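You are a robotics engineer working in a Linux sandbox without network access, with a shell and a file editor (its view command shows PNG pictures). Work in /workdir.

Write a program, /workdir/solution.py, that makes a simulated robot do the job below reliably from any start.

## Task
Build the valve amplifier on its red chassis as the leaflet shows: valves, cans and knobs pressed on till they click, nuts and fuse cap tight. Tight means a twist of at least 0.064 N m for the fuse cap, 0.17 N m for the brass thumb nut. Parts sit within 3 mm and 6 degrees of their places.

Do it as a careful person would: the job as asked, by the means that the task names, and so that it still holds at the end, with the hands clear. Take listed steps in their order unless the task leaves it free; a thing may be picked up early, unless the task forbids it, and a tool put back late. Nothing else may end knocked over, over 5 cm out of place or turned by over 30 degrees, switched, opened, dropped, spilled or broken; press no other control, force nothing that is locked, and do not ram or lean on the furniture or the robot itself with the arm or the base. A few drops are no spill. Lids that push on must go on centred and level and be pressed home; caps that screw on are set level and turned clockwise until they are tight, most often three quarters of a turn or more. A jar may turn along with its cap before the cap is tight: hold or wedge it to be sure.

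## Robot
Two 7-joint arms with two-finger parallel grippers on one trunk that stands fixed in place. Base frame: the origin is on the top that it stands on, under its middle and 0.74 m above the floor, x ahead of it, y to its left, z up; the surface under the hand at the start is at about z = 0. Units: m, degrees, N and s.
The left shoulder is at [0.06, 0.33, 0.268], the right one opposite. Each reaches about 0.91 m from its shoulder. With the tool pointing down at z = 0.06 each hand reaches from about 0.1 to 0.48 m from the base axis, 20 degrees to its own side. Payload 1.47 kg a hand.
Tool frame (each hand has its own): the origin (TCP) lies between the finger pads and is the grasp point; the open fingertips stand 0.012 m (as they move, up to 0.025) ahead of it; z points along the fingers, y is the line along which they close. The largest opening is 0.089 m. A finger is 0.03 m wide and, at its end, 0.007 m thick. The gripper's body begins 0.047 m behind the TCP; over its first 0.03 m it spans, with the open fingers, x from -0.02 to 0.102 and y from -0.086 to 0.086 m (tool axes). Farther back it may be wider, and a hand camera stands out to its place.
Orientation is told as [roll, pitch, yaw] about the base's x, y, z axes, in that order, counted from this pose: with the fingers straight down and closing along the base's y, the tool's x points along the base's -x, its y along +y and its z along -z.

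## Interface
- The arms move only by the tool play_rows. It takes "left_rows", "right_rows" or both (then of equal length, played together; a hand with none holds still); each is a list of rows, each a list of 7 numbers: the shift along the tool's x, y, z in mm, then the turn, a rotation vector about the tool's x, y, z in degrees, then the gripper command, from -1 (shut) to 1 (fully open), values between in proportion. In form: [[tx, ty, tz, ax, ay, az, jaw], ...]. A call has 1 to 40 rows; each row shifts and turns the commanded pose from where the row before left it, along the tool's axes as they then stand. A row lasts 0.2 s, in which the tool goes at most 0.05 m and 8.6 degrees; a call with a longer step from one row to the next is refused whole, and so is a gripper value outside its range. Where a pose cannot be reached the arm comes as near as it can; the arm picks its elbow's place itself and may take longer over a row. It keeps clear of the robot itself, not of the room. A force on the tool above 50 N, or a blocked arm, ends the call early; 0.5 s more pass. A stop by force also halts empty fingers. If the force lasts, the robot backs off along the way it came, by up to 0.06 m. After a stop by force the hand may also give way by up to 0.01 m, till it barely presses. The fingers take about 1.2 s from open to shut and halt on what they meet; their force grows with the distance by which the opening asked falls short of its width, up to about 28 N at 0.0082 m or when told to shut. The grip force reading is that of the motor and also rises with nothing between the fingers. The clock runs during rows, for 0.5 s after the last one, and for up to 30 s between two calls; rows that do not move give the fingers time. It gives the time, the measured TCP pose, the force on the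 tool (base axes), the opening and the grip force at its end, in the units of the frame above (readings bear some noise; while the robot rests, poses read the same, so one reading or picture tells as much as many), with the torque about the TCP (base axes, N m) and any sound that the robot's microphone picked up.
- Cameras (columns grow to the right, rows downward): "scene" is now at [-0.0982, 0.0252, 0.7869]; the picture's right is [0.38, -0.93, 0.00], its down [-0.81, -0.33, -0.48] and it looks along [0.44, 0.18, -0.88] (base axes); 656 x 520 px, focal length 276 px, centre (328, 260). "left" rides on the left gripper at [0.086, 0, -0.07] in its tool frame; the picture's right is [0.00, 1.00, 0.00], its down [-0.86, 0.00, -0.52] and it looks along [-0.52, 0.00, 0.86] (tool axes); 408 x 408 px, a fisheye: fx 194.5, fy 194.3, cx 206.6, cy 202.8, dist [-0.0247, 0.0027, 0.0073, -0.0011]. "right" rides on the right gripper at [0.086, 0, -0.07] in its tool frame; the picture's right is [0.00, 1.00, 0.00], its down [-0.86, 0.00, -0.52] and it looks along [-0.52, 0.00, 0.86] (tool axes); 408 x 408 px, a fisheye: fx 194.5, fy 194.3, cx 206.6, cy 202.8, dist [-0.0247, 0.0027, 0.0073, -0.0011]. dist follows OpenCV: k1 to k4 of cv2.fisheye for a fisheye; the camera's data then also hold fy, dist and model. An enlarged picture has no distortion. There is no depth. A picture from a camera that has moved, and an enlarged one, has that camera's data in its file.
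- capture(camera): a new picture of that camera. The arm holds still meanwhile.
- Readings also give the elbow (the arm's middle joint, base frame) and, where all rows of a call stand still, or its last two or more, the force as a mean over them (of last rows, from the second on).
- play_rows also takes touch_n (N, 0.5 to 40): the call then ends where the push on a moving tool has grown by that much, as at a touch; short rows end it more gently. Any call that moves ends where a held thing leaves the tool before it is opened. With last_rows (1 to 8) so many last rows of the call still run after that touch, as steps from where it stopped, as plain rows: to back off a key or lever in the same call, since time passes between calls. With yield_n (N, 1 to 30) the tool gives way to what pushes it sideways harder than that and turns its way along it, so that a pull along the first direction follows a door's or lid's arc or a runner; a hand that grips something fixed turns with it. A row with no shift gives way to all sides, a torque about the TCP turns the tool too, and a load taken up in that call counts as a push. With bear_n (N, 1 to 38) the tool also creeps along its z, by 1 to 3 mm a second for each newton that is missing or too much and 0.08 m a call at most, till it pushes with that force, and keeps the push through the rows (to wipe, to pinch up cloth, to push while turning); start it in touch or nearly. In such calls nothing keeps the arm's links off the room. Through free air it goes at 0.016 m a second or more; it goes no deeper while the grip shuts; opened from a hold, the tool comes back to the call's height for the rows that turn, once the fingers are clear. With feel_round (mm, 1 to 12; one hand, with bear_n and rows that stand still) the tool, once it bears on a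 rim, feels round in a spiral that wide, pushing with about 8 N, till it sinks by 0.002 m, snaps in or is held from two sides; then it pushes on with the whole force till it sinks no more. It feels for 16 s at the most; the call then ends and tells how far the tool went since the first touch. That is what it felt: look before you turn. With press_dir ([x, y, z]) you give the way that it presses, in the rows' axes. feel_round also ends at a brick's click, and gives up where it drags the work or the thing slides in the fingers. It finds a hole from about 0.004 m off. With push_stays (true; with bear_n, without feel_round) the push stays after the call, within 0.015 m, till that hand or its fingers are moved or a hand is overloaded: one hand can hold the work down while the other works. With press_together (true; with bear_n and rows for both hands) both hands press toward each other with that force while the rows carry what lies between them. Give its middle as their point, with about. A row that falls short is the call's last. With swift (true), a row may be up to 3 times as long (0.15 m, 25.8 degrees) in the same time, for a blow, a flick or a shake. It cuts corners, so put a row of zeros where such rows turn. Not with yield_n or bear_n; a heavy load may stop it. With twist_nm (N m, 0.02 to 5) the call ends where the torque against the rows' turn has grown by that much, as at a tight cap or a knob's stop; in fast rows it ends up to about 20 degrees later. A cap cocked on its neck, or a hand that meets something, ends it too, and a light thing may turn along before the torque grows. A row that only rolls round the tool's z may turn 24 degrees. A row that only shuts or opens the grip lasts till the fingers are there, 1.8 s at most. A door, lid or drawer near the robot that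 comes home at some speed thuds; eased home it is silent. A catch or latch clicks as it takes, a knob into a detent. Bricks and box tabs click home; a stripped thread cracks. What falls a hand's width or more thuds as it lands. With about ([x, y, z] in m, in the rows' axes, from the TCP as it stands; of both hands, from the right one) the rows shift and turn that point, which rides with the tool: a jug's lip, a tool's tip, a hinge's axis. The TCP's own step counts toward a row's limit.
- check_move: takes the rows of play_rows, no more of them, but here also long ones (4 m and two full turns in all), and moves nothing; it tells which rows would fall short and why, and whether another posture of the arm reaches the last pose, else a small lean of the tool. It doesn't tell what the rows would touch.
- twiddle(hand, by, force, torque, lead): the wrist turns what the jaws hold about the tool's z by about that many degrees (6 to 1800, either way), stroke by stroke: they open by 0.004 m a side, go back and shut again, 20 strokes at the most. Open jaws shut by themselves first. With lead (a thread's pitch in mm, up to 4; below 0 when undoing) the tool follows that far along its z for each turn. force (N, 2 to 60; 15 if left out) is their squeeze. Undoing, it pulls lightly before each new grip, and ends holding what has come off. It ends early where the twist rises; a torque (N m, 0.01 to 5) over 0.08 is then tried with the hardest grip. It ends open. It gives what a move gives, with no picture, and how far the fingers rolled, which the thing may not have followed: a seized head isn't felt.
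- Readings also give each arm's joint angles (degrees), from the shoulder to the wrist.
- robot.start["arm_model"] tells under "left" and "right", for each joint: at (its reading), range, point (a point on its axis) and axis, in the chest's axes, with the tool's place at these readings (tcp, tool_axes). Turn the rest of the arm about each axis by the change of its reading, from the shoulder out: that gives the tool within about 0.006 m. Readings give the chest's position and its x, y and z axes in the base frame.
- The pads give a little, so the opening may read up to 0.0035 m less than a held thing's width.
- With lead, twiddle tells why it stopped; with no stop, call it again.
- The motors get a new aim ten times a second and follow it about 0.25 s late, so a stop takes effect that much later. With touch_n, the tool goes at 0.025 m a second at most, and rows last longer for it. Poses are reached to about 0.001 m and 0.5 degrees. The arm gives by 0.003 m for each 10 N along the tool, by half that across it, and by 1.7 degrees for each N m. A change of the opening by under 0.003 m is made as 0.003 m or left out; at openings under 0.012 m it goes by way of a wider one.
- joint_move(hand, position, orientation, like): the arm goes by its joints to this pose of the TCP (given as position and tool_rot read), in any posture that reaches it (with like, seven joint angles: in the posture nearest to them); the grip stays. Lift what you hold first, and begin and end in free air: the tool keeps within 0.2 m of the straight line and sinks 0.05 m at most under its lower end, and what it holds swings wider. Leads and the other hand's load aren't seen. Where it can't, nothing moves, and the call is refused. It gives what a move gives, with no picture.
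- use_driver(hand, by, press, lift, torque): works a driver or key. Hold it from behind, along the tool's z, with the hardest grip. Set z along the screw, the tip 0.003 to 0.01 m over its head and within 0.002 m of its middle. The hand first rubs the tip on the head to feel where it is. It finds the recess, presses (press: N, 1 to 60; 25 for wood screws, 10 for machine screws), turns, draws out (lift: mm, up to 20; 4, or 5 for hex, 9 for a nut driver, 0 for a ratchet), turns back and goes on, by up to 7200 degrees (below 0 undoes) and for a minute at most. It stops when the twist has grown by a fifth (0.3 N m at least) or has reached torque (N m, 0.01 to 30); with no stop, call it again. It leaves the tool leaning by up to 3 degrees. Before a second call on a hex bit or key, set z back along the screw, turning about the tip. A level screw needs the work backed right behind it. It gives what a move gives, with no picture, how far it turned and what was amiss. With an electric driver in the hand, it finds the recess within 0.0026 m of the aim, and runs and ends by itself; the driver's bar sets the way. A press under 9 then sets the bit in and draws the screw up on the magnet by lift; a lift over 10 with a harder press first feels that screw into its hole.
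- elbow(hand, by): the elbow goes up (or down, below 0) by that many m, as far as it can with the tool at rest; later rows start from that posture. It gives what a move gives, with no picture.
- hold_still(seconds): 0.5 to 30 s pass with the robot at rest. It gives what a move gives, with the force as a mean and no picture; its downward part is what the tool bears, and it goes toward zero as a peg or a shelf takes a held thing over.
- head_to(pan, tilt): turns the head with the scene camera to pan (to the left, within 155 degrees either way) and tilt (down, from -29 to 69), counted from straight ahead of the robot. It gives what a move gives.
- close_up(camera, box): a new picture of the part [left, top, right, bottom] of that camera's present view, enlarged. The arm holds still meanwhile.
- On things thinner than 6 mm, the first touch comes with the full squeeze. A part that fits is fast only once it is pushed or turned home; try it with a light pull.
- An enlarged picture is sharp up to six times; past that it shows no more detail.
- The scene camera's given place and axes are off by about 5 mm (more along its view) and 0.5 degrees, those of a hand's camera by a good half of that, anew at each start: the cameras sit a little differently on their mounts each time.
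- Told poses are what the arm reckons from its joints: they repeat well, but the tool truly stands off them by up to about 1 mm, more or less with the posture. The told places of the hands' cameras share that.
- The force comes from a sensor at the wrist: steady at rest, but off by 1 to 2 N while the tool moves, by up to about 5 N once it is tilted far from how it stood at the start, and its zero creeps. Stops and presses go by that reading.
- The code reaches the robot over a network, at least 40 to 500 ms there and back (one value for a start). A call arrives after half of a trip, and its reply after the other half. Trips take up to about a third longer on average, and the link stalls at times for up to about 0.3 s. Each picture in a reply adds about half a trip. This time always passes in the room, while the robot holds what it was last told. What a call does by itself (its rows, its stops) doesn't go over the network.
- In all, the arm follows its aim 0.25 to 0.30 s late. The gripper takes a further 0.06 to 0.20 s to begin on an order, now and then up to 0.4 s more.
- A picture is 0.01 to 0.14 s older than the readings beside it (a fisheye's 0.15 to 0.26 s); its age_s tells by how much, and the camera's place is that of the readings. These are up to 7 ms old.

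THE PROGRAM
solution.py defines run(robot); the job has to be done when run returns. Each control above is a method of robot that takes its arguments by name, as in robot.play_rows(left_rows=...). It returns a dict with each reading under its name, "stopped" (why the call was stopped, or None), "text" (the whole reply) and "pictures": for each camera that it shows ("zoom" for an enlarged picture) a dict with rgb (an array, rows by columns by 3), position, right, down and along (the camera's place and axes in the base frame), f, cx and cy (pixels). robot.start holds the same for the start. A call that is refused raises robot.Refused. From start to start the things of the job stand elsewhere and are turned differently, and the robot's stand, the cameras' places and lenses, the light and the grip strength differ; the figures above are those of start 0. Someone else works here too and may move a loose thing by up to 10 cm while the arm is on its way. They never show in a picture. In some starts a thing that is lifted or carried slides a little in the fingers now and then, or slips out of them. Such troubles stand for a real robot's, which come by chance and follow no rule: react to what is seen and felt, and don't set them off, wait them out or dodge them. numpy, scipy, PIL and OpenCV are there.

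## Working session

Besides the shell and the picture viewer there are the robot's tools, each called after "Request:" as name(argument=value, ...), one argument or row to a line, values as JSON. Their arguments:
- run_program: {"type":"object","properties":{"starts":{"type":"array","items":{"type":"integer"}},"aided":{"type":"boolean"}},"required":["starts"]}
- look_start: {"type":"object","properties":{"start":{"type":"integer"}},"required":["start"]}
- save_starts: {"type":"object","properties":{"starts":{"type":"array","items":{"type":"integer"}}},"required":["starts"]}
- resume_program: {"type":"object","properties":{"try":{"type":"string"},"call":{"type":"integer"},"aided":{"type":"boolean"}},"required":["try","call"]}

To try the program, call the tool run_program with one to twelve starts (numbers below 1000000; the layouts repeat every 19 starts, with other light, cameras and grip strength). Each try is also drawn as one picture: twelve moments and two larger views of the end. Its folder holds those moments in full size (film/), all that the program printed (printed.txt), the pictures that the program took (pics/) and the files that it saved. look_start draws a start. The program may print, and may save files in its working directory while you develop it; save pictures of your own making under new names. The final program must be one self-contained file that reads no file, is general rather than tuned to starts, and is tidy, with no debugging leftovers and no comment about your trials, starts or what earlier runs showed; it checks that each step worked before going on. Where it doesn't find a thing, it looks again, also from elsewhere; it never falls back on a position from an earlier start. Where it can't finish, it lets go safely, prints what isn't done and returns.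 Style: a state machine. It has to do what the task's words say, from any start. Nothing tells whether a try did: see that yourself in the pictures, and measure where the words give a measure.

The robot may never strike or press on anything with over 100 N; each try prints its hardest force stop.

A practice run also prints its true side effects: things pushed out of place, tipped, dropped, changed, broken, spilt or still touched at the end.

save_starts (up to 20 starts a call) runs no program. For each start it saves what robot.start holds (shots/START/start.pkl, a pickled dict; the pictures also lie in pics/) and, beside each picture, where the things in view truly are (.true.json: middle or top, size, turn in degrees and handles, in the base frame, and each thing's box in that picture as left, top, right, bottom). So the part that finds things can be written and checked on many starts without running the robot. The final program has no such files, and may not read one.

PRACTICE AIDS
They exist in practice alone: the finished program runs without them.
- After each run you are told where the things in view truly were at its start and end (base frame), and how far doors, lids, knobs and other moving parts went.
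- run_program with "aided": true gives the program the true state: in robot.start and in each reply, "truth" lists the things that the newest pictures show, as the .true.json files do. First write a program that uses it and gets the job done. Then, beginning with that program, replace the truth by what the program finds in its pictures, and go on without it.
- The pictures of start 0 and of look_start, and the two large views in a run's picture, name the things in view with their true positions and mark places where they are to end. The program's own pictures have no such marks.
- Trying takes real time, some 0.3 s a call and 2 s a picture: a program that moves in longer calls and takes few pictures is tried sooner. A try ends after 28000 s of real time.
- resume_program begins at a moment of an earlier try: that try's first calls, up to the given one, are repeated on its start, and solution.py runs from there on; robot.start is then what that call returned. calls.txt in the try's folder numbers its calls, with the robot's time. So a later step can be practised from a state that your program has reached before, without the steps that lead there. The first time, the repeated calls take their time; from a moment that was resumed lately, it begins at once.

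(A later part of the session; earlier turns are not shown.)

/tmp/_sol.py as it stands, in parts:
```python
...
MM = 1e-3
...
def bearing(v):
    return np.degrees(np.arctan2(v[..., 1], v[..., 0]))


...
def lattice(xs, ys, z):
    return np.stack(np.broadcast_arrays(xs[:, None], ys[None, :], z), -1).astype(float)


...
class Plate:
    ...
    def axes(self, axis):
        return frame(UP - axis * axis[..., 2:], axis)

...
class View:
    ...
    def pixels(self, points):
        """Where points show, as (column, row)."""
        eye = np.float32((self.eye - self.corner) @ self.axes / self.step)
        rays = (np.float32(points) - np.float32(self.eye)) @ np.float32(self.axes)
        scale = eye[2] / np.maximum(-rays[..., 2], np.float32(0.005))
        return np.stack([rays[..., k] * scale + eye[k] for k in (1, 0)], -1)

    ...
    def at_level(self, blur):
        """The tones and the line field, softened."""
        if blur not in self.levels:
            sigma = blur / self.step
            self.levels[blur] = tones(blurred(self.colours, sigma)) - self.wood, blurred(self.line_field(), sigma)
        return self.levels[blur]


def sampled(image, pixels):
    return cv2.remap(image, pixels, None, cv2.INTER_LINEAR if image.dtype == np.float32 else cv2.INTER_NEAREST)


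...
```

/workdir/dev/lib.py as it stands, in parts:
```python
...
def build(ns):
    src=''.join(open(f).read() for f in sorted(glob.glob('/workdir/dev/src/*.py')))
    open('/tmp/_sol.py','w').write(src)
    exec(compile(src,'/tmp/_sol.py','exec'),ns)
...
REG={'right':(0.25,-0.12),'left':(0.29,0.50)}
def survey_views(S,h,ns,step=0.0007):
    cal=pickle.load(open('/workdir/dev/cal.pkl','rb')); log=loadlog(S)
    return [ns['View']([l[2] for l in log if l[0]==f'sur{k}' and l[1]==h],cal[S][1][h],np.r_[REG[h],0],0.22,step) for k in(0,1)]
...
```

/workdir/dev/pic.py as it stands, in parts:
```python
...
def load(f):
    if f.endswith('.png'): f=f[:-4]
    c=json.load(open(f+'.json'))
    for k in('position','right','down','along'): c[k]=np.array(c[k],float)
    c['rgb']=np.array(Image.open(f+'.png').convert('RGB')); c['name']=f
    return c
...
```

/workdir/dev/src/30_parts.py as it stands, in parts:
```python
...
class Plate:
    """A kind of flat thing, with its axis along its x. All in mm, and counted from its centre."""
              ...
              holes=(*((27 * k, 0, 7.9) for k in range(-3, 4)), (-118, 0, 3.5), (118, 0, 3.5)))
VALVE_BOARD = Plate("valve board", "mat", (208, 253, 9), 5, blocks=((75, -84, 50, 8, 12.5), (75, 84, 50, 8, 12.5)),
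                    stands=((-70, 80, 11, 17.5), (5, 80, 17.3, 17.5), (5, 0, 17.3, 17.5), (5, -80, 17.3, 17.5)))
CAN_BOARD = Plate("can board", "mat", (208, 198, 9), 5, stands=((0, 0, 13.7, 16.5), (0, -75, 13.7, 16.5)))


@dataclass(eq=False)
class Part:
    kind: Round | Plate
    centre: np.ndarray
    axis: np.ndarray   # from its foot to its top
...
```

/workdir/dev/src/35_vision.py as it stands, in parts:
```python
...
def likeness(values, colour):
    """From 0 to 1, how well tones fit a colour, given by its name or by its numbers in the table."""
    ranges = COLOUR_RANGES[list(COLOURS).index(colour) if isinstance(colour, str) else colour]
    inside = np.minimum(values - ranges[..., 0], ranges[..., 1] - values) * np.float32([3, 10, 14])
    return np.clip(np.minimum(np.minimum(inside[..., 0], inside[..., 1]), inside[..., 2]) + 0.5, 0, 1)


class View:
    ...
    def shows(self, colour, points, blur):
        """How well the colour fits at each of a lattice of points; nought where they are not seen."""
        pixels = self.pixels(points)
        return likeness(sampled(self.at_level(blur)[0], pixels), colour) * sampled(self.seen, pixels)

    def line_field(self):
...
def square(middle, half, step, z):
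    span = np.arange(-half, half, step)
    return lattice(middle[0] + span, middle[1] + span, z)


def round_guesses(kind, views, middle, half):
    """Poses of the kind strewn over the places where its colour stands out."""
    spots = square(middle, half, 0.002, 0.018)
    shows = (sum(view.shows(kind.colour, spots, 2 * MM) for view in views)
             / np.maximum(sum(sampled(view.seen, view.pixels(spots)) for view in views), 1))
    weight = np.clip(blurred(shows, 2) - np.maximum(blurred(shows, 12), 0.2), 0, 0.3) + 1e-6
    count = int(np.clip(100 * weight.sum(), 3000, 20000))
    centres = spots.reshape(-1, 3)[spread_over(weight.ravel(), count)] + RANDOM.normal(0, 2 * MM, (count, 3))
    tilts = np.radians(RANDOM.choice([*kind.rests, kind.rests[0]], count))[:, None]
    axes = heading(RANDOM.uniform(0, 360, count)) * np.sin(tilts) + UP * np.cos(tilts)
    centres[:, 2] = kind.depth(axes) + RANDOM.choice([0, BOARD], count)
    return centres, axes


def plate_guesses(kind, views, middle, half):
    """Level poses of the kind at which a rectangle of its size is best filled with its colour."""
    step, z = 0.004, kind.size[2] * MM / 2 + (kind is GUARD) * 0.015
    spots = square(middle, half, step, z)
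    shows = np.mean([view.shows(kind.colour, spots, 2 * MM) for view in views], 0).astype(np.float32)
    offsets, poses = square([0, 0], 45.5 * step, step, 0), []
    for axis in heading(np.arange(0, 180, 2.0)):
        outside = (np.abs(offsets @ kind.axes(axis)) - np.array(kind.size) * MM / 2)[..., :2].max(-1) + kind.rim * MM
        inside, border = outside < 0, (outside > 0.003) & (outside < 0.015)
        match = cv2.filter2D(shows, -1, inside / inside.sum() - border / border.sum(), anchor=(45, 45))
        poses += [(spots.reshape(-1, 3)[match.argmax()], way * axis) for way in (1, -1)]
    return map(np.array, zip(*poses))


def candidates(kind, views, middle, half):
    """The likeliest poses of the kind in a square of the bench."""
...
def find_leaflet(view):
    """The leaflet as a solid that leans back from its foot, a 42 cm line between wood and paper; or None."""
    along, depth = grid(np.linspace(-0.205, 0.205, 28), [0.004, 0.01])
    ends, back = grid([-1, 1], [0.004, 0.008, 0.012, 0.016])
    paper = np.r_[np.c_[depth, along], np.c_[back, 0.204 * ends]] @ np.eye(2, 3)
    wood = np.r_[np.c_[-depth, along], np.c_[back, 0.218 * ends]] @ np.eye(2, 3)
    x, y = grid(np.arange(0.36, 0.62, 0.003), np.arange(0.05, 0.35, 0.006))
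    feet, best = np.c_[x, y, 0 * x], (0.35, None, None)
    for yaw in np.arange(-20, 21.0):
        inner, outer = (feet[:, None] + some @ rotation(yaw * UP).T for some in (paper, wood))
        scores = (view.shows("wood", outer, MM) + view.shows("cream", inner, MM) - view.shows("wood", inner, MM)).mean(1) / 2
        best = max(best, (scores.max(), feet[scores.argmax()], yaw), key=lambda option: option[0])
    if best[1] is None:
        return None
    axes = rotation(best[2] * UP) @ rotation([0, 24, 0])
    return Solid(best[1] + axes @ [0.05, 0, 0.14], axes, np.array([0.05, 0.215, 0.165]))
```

View /workdir/pics/m.png

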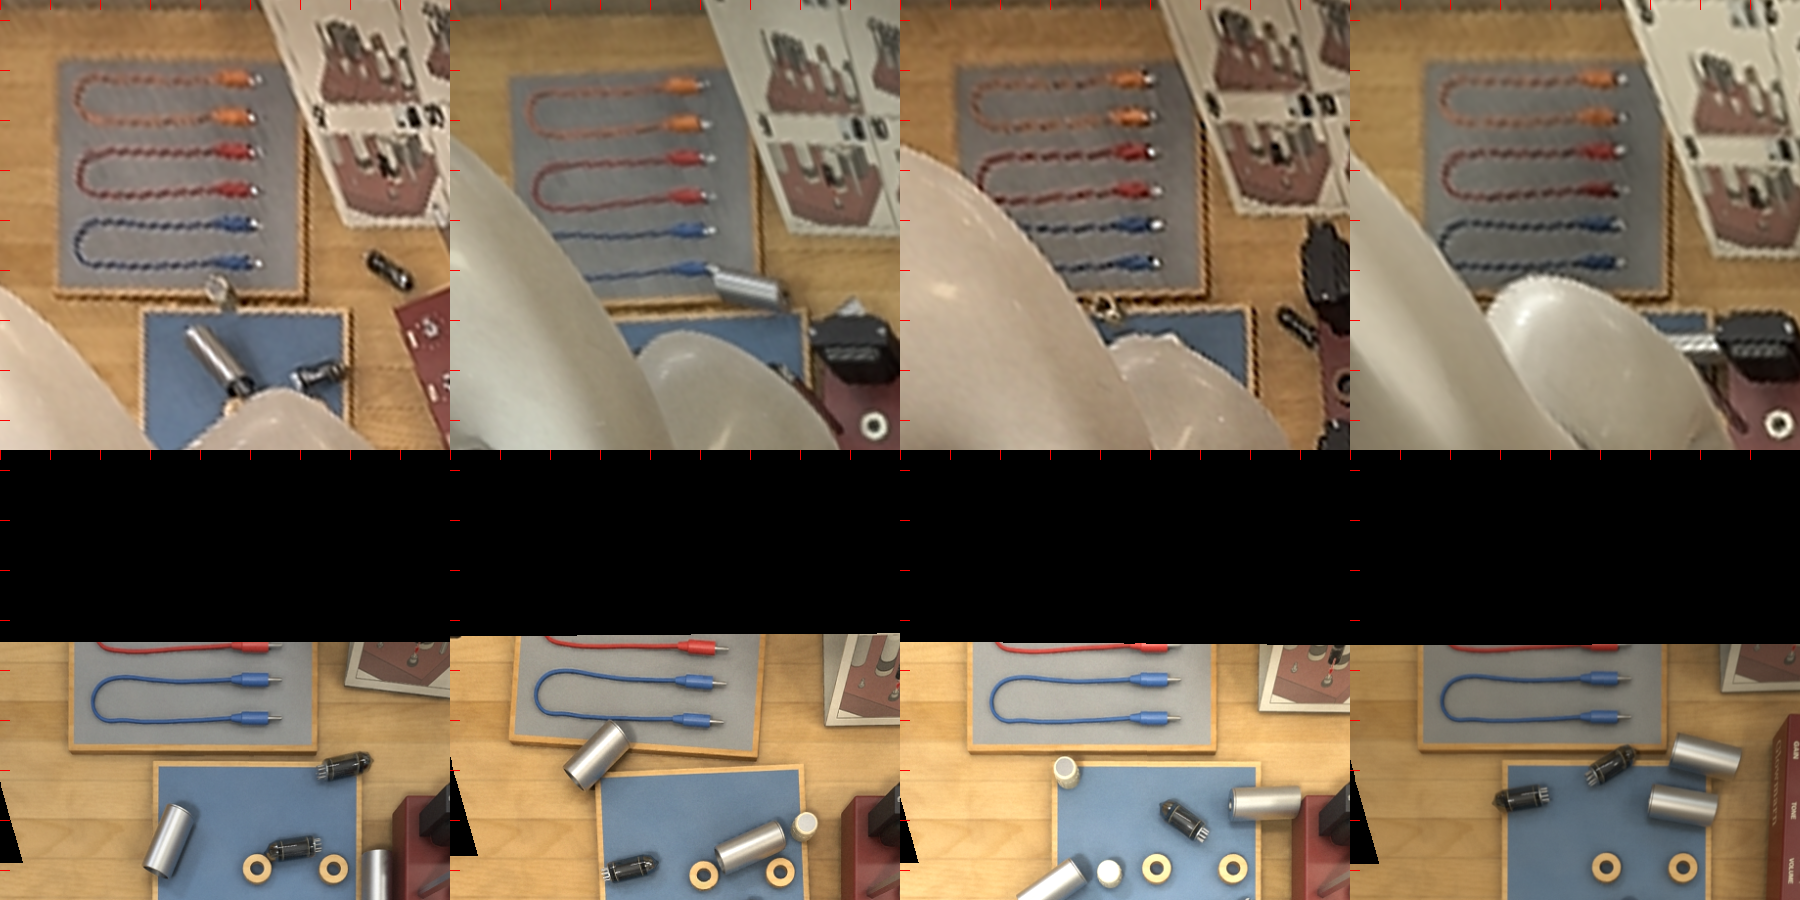

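```bash
cd /workdir/dev; python - <<'E'
s=open('src/30_parts.py').read()
s=s.replace("""

@dataclass(eq=False)
class Part:""","""LEAD_BOARD = Plate("lead board", "steel", (246, 246, 9), 5, blocks=((0, 0, 200, 200, 12),))


@dataclass(eq=False)
class Part:""").replace("16.5)))\n\nLEAD","16.5)))\nLEAD")
open('src/30_parts.py','w').write(s)
s=open('src/35_vision.py').read()
s=s.replace("spots = square(middle, half, step, z)","spots = square(middle, half + 0.1, step, z)")
open('src/35_vision.py','w').write(s)
E
cat > w2.py <<'E'
from lib import *
build(globals()); G=globals()
cv2.setNumThreads(1)
np.set_printoptions(precision=3,suppress=True,linewidth=200)
for S in map(int,sys.argv[1:]):
    s=f'{S}'; bad=[]
    for h,ks in(('right',(VALVE_BOARD,CAN_BOARD,LEAD_BOARD)),('left',(CAN_BOARD,LEAD_BOARD,VALVE_BOARD))):
        V=survey_views(S,h,G)
        for k in ks:
            t0=time.time(); c=sorted(candidates(k,V,REG[h],.22),key=lambda p:-p.score); p=c[0]
            o=max([q.score for q in c if q.axis@p.axis<.9]+[0])
            good=(h=='right')==(k is VALVE_BOARD)
            if good: s+=f' | {k.name[:3]} {p.score:.2f}/{o:.2f} {(p.centre*1e3).round(1)} {bearing(p.axis):.1f} {np.degrees(p.axis[2]):.1f}'
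            else: bad.append(round(float(p.score),2))
    print(s,bad,f'{time.time()-t0:.1f}',flush=True)
E
export OMP_NUM_THREADS=1 OPENBLAS_NUM_THREADS=1; python w2.py $(seq 100 109) > /tmp/a.txt & python w2.py $(seq 110 118) > /tmp/b.txt; wait; cat /tmp/a.txt /tmp/b.txt
```

```text
100 | val 0.61/0.58 [281.7 -98.7   5.2] -90.2 -0.0 | can 1.41/1.34 [294.1 494.   22.6] -0.3 1.0 | lea 0.86/0.86 [403.4 556.6   9. ] 90.5 -0.0 [0.91, 0.75, 1.12] 0.3
101 | val 0.58/0.45 [280.7 -69.6  18. ] 10.3 1.7 | can 1.30/1.21 [293.8 495.4  22.6] 179.8 -1.1 | lea 1.03/1.02 [488.8 559.6   7.4] 0.2 -0.1 [0.8, 0.82, 1.04] 0.3
102 | val 1.20/1.09 [300.9 -69.5  14.5] -0.4 3.9 | can 1.32/1.27 [289.3 492.9  22.6] 1.7 1.0 | lea 0.88/0.88 [396.  559.8   8.6] -88.0 -0.2 [1.01, 0.83, 1.07] 0.3
103 | val 1.25/0.99 [294.9 -71.7  18.7] -0.2 1.5 | can 1.35/1.31 [305.2 494.6  20.4] -0.5 -2.5 | lea 0.92/0.91 [402.  560.8  11.2] 89.0 -1.6 [0.81, 0.96, 1.09] 0.3
104 | val 1.12/0.91 [292.8 -71.5  19.4] -0.2 0.5 | can 1.48/1.41 [297.1 497.8  21. ] 2.6 -2.2 | lea 0.69/0.68 [481.6 559.   12.7] -13.5 4.2 [0.87, 0.85, 1.07] 0.3
105 | val 0.55/0.53 [280.2 -98.1   9.7] 87.4 -3.9 | can 1.39/1.30 [306.5 495.4  23. ] -0.0 -1.1 | lea 0.83/0.83 [402.1 560.7  11.2] 89.1 -1.5 [0.87, 0.75, 1.09] 0.3
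106 | val 1.08/1.02 [294.4 -70.8  14. ] -0.0 5.0 | can 1.08/1.06 [308.3 494.6   7. ] 90.1 -0.1 | lea 0.88/0.88 [495.4 559.7   6.5] -179.7 1.4 [0.95, 0.84, 0.96] 0.3
107 | val 1.22/0.58 [295.6 -74.1  12.4] -0.2 4.2 | can 1.23/1.12 [294.  494.6  22.7] 180.0 -1.2 | lea 0.84/0.84 [504.2 562.5  13.5] -171.5 5.0 [1.06, 0.71, 1.0] 0.4
108 | val 0.67/0.65 [281.9 -43.5   5.1] 90.0 -0.3 | can 1.38/1.31 [294.7 495.4  22.3] -0.1 0.9 | lea 0.80/0.80 [403.6 559.    8.3] -89.5 0.1 [0.82, 0.8, 1.04] 0.4
109 | val 1.20/1.05 [292.6 -73.1  19.1] -0.2 0.9 | can 1.43/1.36 [305.5 495.3  22.9] -0.1 -1.1 | lea 1.32/1.17 [521.9 556.5  16. ] 3.4 -6.5 [0.87, 0.87, 1.02] 0.4
110 | val 0.60/0.57 [ 318.5 -102.7    5.4] -90.3 -1.6 | can 1.47/1.40 [293.  495.3  21.8] 0.2 1.1 | lea 0.90/0.90 [399.2 561.3  11.5] 89.8 -2.8 [0.87, 0.94, 1.01] 0.3
111 | val 1.17/0.91 [293.9 -74.6  11.6] 0.1 3.8 | can 1.27/1.18 [293.9 494.8  19.4] 0.2 2.1 | lea 0.76/0.75 [456.9 556.6  14. ] 6.0 -5.4 [1.13, 0.8, 0.97] 0.3
112 | val 0.57/0.51 [ 319.  -104.8    6.1] -90.6 -1.9 | can 1.37/1.32 [300.8 486.9  22.6] 0.6 1.0 | lea 0.92/0.92 [501.9 553.2   8.4] 1.7 -2.7 [0.9, 0.77, 1.07] 0.3
113 | val 0.64/0.61 [ 282.  -102.6    5.9] 89.7 -0.1 | can 1.31/1.25 [305.  494.8  23.3] -0.1 1.2 | lea 1.96/1.96 [537.6 558.6   6.3] 90.3 0.9 [0.94, 0.93, 1.02] 0.3
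114 | val 0.98/0.90 [295.1 -70.7  14. ] 0.0 4.1 | can 1.46/1.44 [293.6 494.9  22.8] 0.1 1.1 | lea 0.88/0.87 [400.5 560.3  11.7] -90.6 2.1 [0.94, 0.85, 1.1] 0.4
115 | val 1.09/0.90 [296.7 -83.4  19.5] 1.1 0.7 | can 1.23/1.10 [297.1 492.7  15.9] 0.6 3.9 | lea 0.72/0.72 [502.2 573.3   4.5] -156.5 0.2 [0.76, 0.82, 0.84] 0.4
116 | val 1.21/1.05 [292.9 -71.3  19.4] 0.0 0.7 | can 1.44/1.42 [293.3 495.2  22.8] -0.1 1.0 | lea 0.88/0.88 [399.1 560.8  11.3] 89.3 -2.5 [0.87, 0.86, 1.09] 0.4
117 | val 1.12/0.54 [294.8 -71.   17.7] -0.2 1.4 | can 1.44/1.37 [292.3 492.1  22.2] 2.4 0.9 | lea 1.47/1.47 [516.4 560.6  16.3] 2.3 -3.8 [0.78, 0.88, 1.17] 0.4
118 | val 1.17/0.93 [294.9 -72.1  12.3] -0.1 3.9 | can 1.43/1.37 [304.3 495.7  22.7] 0.0 -1.4 | lea 0.99/0.99 [494.4 562.1  12.8] -171.9 4.7 [0.87, 0.96, 1.0] 0.4
```

```bash
cd /workdir/dev; cat > w4.py <<'E'
from lib import *
build(globals()); G=globals()
np.set_printoptions(precision=2,suppress=True,linewidth=200)
for h in('right','left'):
    im=np.load(f'/tmp/board_{h}.npy')[0].astype(float); b=im[...,2]>im[...,0]*1.1
    for ax in(0,1):
        m=np.flatnonzero(b[30:,30:].mean(ax)>0.3)+30; print(h,'y' if ax==0 else 'x',(450-m.min())*.3,(450-m.max())*.3)
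T=[]
for S in range(100,119):
    for v in survey_views(S,'left',G):
        P=lattice(np.arange(.432,.44,.002),np.arange(.46,.66,.002),.009); t=sampled(v.at_level(.002)[0],v.pixels(P)); T.append(np.median(t.reshape(-1,3),0))
print(np.percentile(T,[0,10,50,90,100],axis=0))
E
python w4.py
```

```text
right y 125.39999999999999 -125.1
right x 102.3 -102.6
left y 97.8 -98.1
left x 103.2 -103.2
[[-0.26 -0.37 -0.01]
 [-0.19 -0.37 -0.01]
 [-0.13 -0.36 -0.  ]
 [-0.11 -0.35  0.  ]
 [-0.09 -0.34  0.01]]
```

```bash
cd /workdir/dev; python - <<'E'
s=open('src/30_parts.py').read()
s=s.replace("(208, 253, 9)","(216, 260, 9)").replace("(208, 198, 9)","(216, 206, 9)").replace("(246, 246, 9)","(248, 248, 9)")
open('src/30_parts.py','w').write(s)
s=open('src/35_vision.py').read()
s=s.replace('''        """How well the colour fits at each of a lattice of points; nought where they are not seen."""
        pixels = self.pixels(points)
        return likeness(sampled(self.at_level(blur)[0], pixels), colour) * sampled(self.seen, pixels)
''','''        """From -1 to 1, how well the colour fits at each of a lattice of points; nought where they are not seen."""
        pixels = self.pixels(points)
        return (2 * likeness(sampled(self.at_level(blur)[0], pixels), colour) - 1) * sampled(self.seen, pixels)
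''')
s=s.replace('''    shows = (sum(view.shows(kind.colour, spots, 2 * MM) for view in views)
             / np.maximum(sum(sampled(view.seen, view.pixels(spots)) for view in views), 1))
''','''    seen = sum(sampled(view.seen, view.pixels(spots)) for view in views)
    shows = (seen + sum(view.shows(kind.colour, spots, 2 * MM) for view in views)) / np.maximum(2 * seen, 1)
''')
s=s.replace("""(view.shows("wood", outer, MM) + view.shows("cream", inner, MM) - view.shows("wood", inner, MM)).mean(1) / 2""","""(view.shows("wood", outer, MM) + view.shows("cream", inner, MM) - view.shows("wood", inner, MM)).mean(1) / 3""").replace("(0.35, None, None)","(0.3, None, None)")
open('src/35_vision.py','w').write(s)
E
export OMP_NUM_THREADS=1 OPENBLAS_NUM_THREADS=1; python w2.py $(seq 100 109) > /tmp/a.txt & python w2.py $(seq 110 118) > /tmp/b.txt; wait; cat /tmp/a.txt /tmp/b.txt
```

```text
100 | val 1.45/1.12 [299.5 -72.    5.8] -0.3 0.3 | can 1.97/1.73 [299.6 493.9   6.1] -0.3 0.0 | lea 2.14/2.13 [538.9 557.5   4.1] -90.2 -0.1 [1.09, 0.91, 0.96] 0.4
101 | val 1.48/1.09 [300.7 -70.3   5.6] 0.1 0.3 | can 1.82/1.59 [299.3 495.3   4.9] -0.0 0.6 | lea 1.64/1.64 [534.6 558.9   9. ] -91.7 3.0 [1.02, 0.44, 0.95] 0.4
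102 | val 1.87/1.27 [305.4 -69.1   6.7] -0.4 -0.0 | can 1.79/1.57 [295.2 492.5   5.4] 1.6 -0.1 | lea 1.18/1.17 [492.2 563.2   4.3] 91.7 0.9 [1.01, 0.94, 0.88] 0.4
103 | val 1.79/1.22 [300.2 -70.3   6.2] -0.1 0.5 | can 1.94/1.71 [300.6 495.    6.3] -0.2 0.2 | lea 2.13/2.12 [539.4 559.3   5.1] -90.3 0.1 [1.09, 0.48, 0.94] 0.4
104 | val 1.50/1.11 [299.3 -69.9   4.8] -0.1 0.3 | can 2.07/1.84 [292.7 497.1   6.9] 2.4 -0.1 | lea 1.23/1.21 [512.5 565.8  10.5] 2.8 2.4 [1.0, 0.87, 1.12] 0.4
105 | val 1.64/1.18 [301.  -70.2   6.4] -0.1 0.7 | can 1.75/1.51 [301.2 495.3   5.1] -0.1 -0.5 | lea 2.02/2.01 [539.6 559.8   3.1] 90.1 0.4 [1.11, 0.52, 0.95] 0.4
106 | val 1.52/1.20 [299.1 -69.5   6.5] 0.0 0.6 | can 1.83/1.60 [299.1 495.2   7.4] 0.1 0.0 | lea 1.94/1.94 [537.2 559.3   6.3] -89.9 0.2 [1.16, 0.91, 0.99] 0.4
107 | val 1.74/1.18 [299.8 -71.7   5.2] -0.2 0.2 | can 1.79/1.58 [299.7 494.5   5.9] -0.1 0.2 | lea 2.11/2.10 [538.7 558.8   4.4] 89.9 -0.1 [1.04, 0.92, 0.9] 0.4
108 | val 1.60/1.16 [299.8 -71.3   6.7] 0.1 0.3 | can 1.80/1.57 [301.  495.3   4.9] -0.1 -0.3 | lea 2.08/2.07 [539.4 560.6   3.2] 90.2 0.3 [0.99, 0.49, 0.9] 0.4
109 | val 1.67/1.21 [298.1 -71.8   6.8] -0.2 0.3 | can 1.77/1.54 [300.1 495.2   4.6] 0.0 0.1 | lea 2.06/2.05 [538.8 559.5   3.3] 90.1 0.4 [1.05, 0.99, 0.92] 0.3
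110 | val 1.58/1.20 [300.3 -69.7   6.1] 0.3 0.2 | can 1.87/1.64 [298.7 495.1   3.9] 0.3 0.5 | lea 1.81/1.81 [537.5 561.5   2.7] -89.5 -0.3 [1.05, 0.45, 0.89] 0.4
111 | val 1.59/1.16 [298.2 -71.7   5.9] -0.0 0.1 | can 1.77/1.56 [299.  494.9   5.8] 0.2 -0.2 | lea 1.82/1.82 [537.7 560.1   3.5] -89.9 0.4 [1.12, 0.93, 0.89] 0.4
112 | val 1.47/1.18 [301.  -71.8   7.4] 0.2 0.2 | can 1.76/1.56 [306.6 486.5   5. ] 0.6 0.9 | lea 1.13/1.13 [506.1 553.2   3.6] -89.3 -0.7 [1.09, 0.95, 0.95] 0.4
113 | val 1.67/1.23 [300.3 -70.1   6.3] -0.1 0.3 | can 1.84/1.60 [300.5 494.4   5.9] -0.2 0.4 | lea 2.01/2.01 [539.2 558.7   4.9] 89.9 0.0 [1.13, 0.61, 1.02] 0.4
114 | val 1.44/1.15 [299.5 -70.1   6.7] 0.1 0.5 | can 1.96/1.72 [300.1 494.7   5.6] 0.0 -0.3 | lea 1.77/1.77 [529.9 554.9  17.7] 89.3 -1.7 [1.01, 0.65, 0.96] 0.4
115 | val 1.53/1.12 [301.8 -82.2   6.3] 0.9 0.3 | can 1.68/1.46 [300.7 494.    7.2] 0.0 0.1 | lea 1.81/1.79 [538.4 559.1   6.8] -90.1 0.7 [1.02, 0.44, 0.88] 0.4
116 | val 1.76/1.17 [298.3 -70.1   6.7] -0.0 0.0 | can 2.10/1.87 [298.8 495.    6.9] -0.1 -0.1 | lea 2.15/2.15 [537.5 559.6   4.9] 89.9 -0.2 [1.08, 0.94, 1.03] 0.4
117 | val 1.57/1.14 [300.2 -69.4   5.8] -0.1 0.2 | can 2.05/1.81 [297.5 492.2   5.8] 2.3 -0.1 | lea 1.95/1.95 [533.3 566.6   4.5] -87.8 0.3 [0.98, 0.51, 1.02] 0.4
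118 | val 1.60/1.16 [299.2 -69.2   6.6] -0.1 0.4 | can 1.97/1.73 [299.6 495.5   6.8] -0.2 -0.1 | lea 1.66/1.61 [533.8 557.9  12.6] -92.6 4.5 [1.09, 0.51, 0.87] 0.4
```

```bash
cd /workdir/dev; python - <<'E'
s=open('src/35_vision.py').read()
a=s.index("        outside = (np.abs(offsets"); b=s.index("        poses += [(spots")
s=s[:a]+"""        inside = (np.abs(offsets @ kind.axes(axis)) < (np.array(kind.size) / 2 - kind.rim) * MM)[..., :2].all(-1)
        match = cv2.filter2D(shows, -1, np.float32(inside), anchor=(45, 45), borderType=cv2.BORDER_CONSTANT)
"""+s[b:]
open('src/35_vision.py','w').write(s)
E
export OMP_NUM_THREADS=1 OPENBLAS_NUM_THREADS=1; python w2.py $(seq 100 109) > /tmp/a.txt & python w2.py $(seq 110 118) > /tmp/b.txt; wait; cat /tmp/a.txt /tmp/b.txt
```

```text
100 | val 1.45/1.12 [299.5 -72.    5.8] -0.3 0.3 | can 1.97/1.73 [299.6 493.9   6.1] -0.3 0.0 | lea 2.14/2.13 [538.7 557.5   4.3] -90.2 -0.1 [1.09, 1.09, 0.96] 0.3
101 | val 1.48/1.09 [300.7 -70.3   5.6] 0.1 0.3 | can 1.82/1.60 [299.5 495.3   5. ] -0.1 0.2 | lea 1.83/1.83 [538.3 560.5   2.9] -89.8 -0.2 [1.01, 1.11, 0.95] 0.3
102 | val 1.87/1.27 [305.4 -69.    6.6] -0.3 -0.2 | can 1.79/1.57 [295.2 492.7   5.4] 1.7 -0.1 | lea 1.90/1.90 [531.7 564.8   4.2] 91.9 0.6 [1.09, 1.12, 0.91] 0.3
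103 | val 1.79/1.22 [300.3 -70.3   5.9] -0.2 0.3 | can 1.94/1.72 [300.7 495.1   6.2] -0.2 0.2 | lea 2.13/2.13 [539.4 559.3   5.2] -90.2 0.0 [1.09, 1.11, 0.97] 0.3
104 | val 1.50/1.11 [299.2 -70.1   4.8] -0.2 0.2 | can 2.07/1.84 [292.7 497.2   6.7] 2.5 -0.1 | lea 1.87/1.87 [539.7 559.6   5.4] -94.1 0.1 [1.0, 1.12, 0.98] 0.3
105 | val 1.64/1.18 [301.  -70.2   6.4] -0.2 0.6 | can 1.75/1.51 [301.3 495.3   5.2] -0.1 -0.6 | lea 2.02/2.01 [539.6 559.8   3.1] 90.1 0.4 [1.11, 1.11, 0.97] 0.3
106 | val 1.52/1.19 [299.  -69.5   6.6] 0.0 0.5 | can 1.83/1.60 [299.1 495.2   7.4] 0.1 -0.0 | lea 1.94/1.94 [537.  559.4   6.4] -90.0 0.6 [1.16, 1.18, 0.99] 0.3
107 | val 1.74/1.18 [299.9 -71.8   5.2] -0.2 0.2 | can 1.79/1.58 [299.8 494.4   5.9] -0.1 0.2 | lea 2.11/2.11 [538.5 558.8   4.7] 89.9 -0.0 [1.04, 1.1, 0.9] 0.3
108 | val 1.60/1.16 [299.9 -71.4   6.9] 0.1 0.1 | can 1.79/1.57 [300.8 495.2   4.9] -0.1 0.0 | lea 2.08/2.07 [539.5 560.5   3. ] -89.8 -0.3 [0.99, 1.11, 0.9] 0.3
109 | val 1.67/1.21 [298.  -71.9   6.9] -0.2 0.4 | can 1.77/1.54 [300.1 495.3   4.8] -0.0 -0.0 | lea 2.06/2.06 [538.9 559.4   3.2] -90.0 -0.5 [1.07, 1.15, 0.92] 0.3
110 | val 1.58/1.20 [300.3 -69.6   6.3] 0.3 0.1 | can 1.87/1.64 [298.7 495.1   3.9] 0.3 0.5 | lea 1.82/1.81 [537.4 561.4   2.7] 90.5 0.2 [1.06, 1.11, 0.9] 0.3
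111 | val 1.59/1.16 [298.2 -71.7   5.9] -0.0 0.1 | can 1.77/1.55 [298.9 494.9   5.8] 0.2 -0.1 | lea 1.82/1.82 [537.7 560.3   3.5] -89.8 0.2 [1.12, 1.1, 0.89] 0.3
112 | val 1.47/1.18 [301.  -71.7   7.4] 0.2 0.1 | can 1.76/1.56 [306.5 486.4   5. ] 0.6 1.0 | lea 1.77/1.77 [545.1 554.1   3.7] 91.0 0.6 [1.09, 1.07, 0.93] 0.3
113 | val 1.67/1.23 [300.2 -70.2   6.5] -0.0 0.3 | can 1.84/1.60 [300.4 494.4   5.8] -0.2 0.5 | lea 2.01/2.01 [539.1 558.6   5. ] 89.9 -0.0 [1.11, 1.09, 1.01] 0.4
114 | val 1.44/1.14 [299.5 -70.1   6.8] 0.2 0.4 | can 1.95/1.72 [299.9 494.7   5.2] 0.1 -0.0 | lea 1.90/1.90 [538.3 559.8   3.7] 90.4 0.5 [1.01, 1.14, 0.96] 0.4
115 | val 1.53/1.13 [301.9 -82.1   6.4] 0.9 0.3 | can 1.68/1.46 [300.6 493.7   7.1] -0.0 0.1 | lea 1.81/1.81 [538.4 559.1   6.7] 90.1 -0.4 [1.02, 1.14, 0.93] 0.3
116 | val 1.76/1.17 [298.4 -70.1   6.7] -0.0 0.0 | can 2.10/1.86 [298.9 495.1   6.9] -0.1 -0.3 | lea 2.16/2.16 [537.5 559.7   5.1] -90.2 0.3 [1.08, 1.08, 1.06] 0.3
117 | val 1.58/1.14 [300.2 -69.5   5.7] -0.1 0.3 | can 2.04/1.81 [297.6 491.9   6.1] 2.2 -0.1 | lea 1.95/1.95 [533.3 566.6   4.4] 92.1 -0.5 [0.98, 1.1, 1.02] 0.3
118 | val 1.60/1.16 [299.3 -69.2   6.7] -0.1 0.5 | can 1.97/1.73 [299.6 495.4   6.7] -0.1 0.0 | lea 1.96/1.95 [538.5 560.    4.7] 90.0 0.1 [1.09, 1.07, 0.88] 0.3
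```

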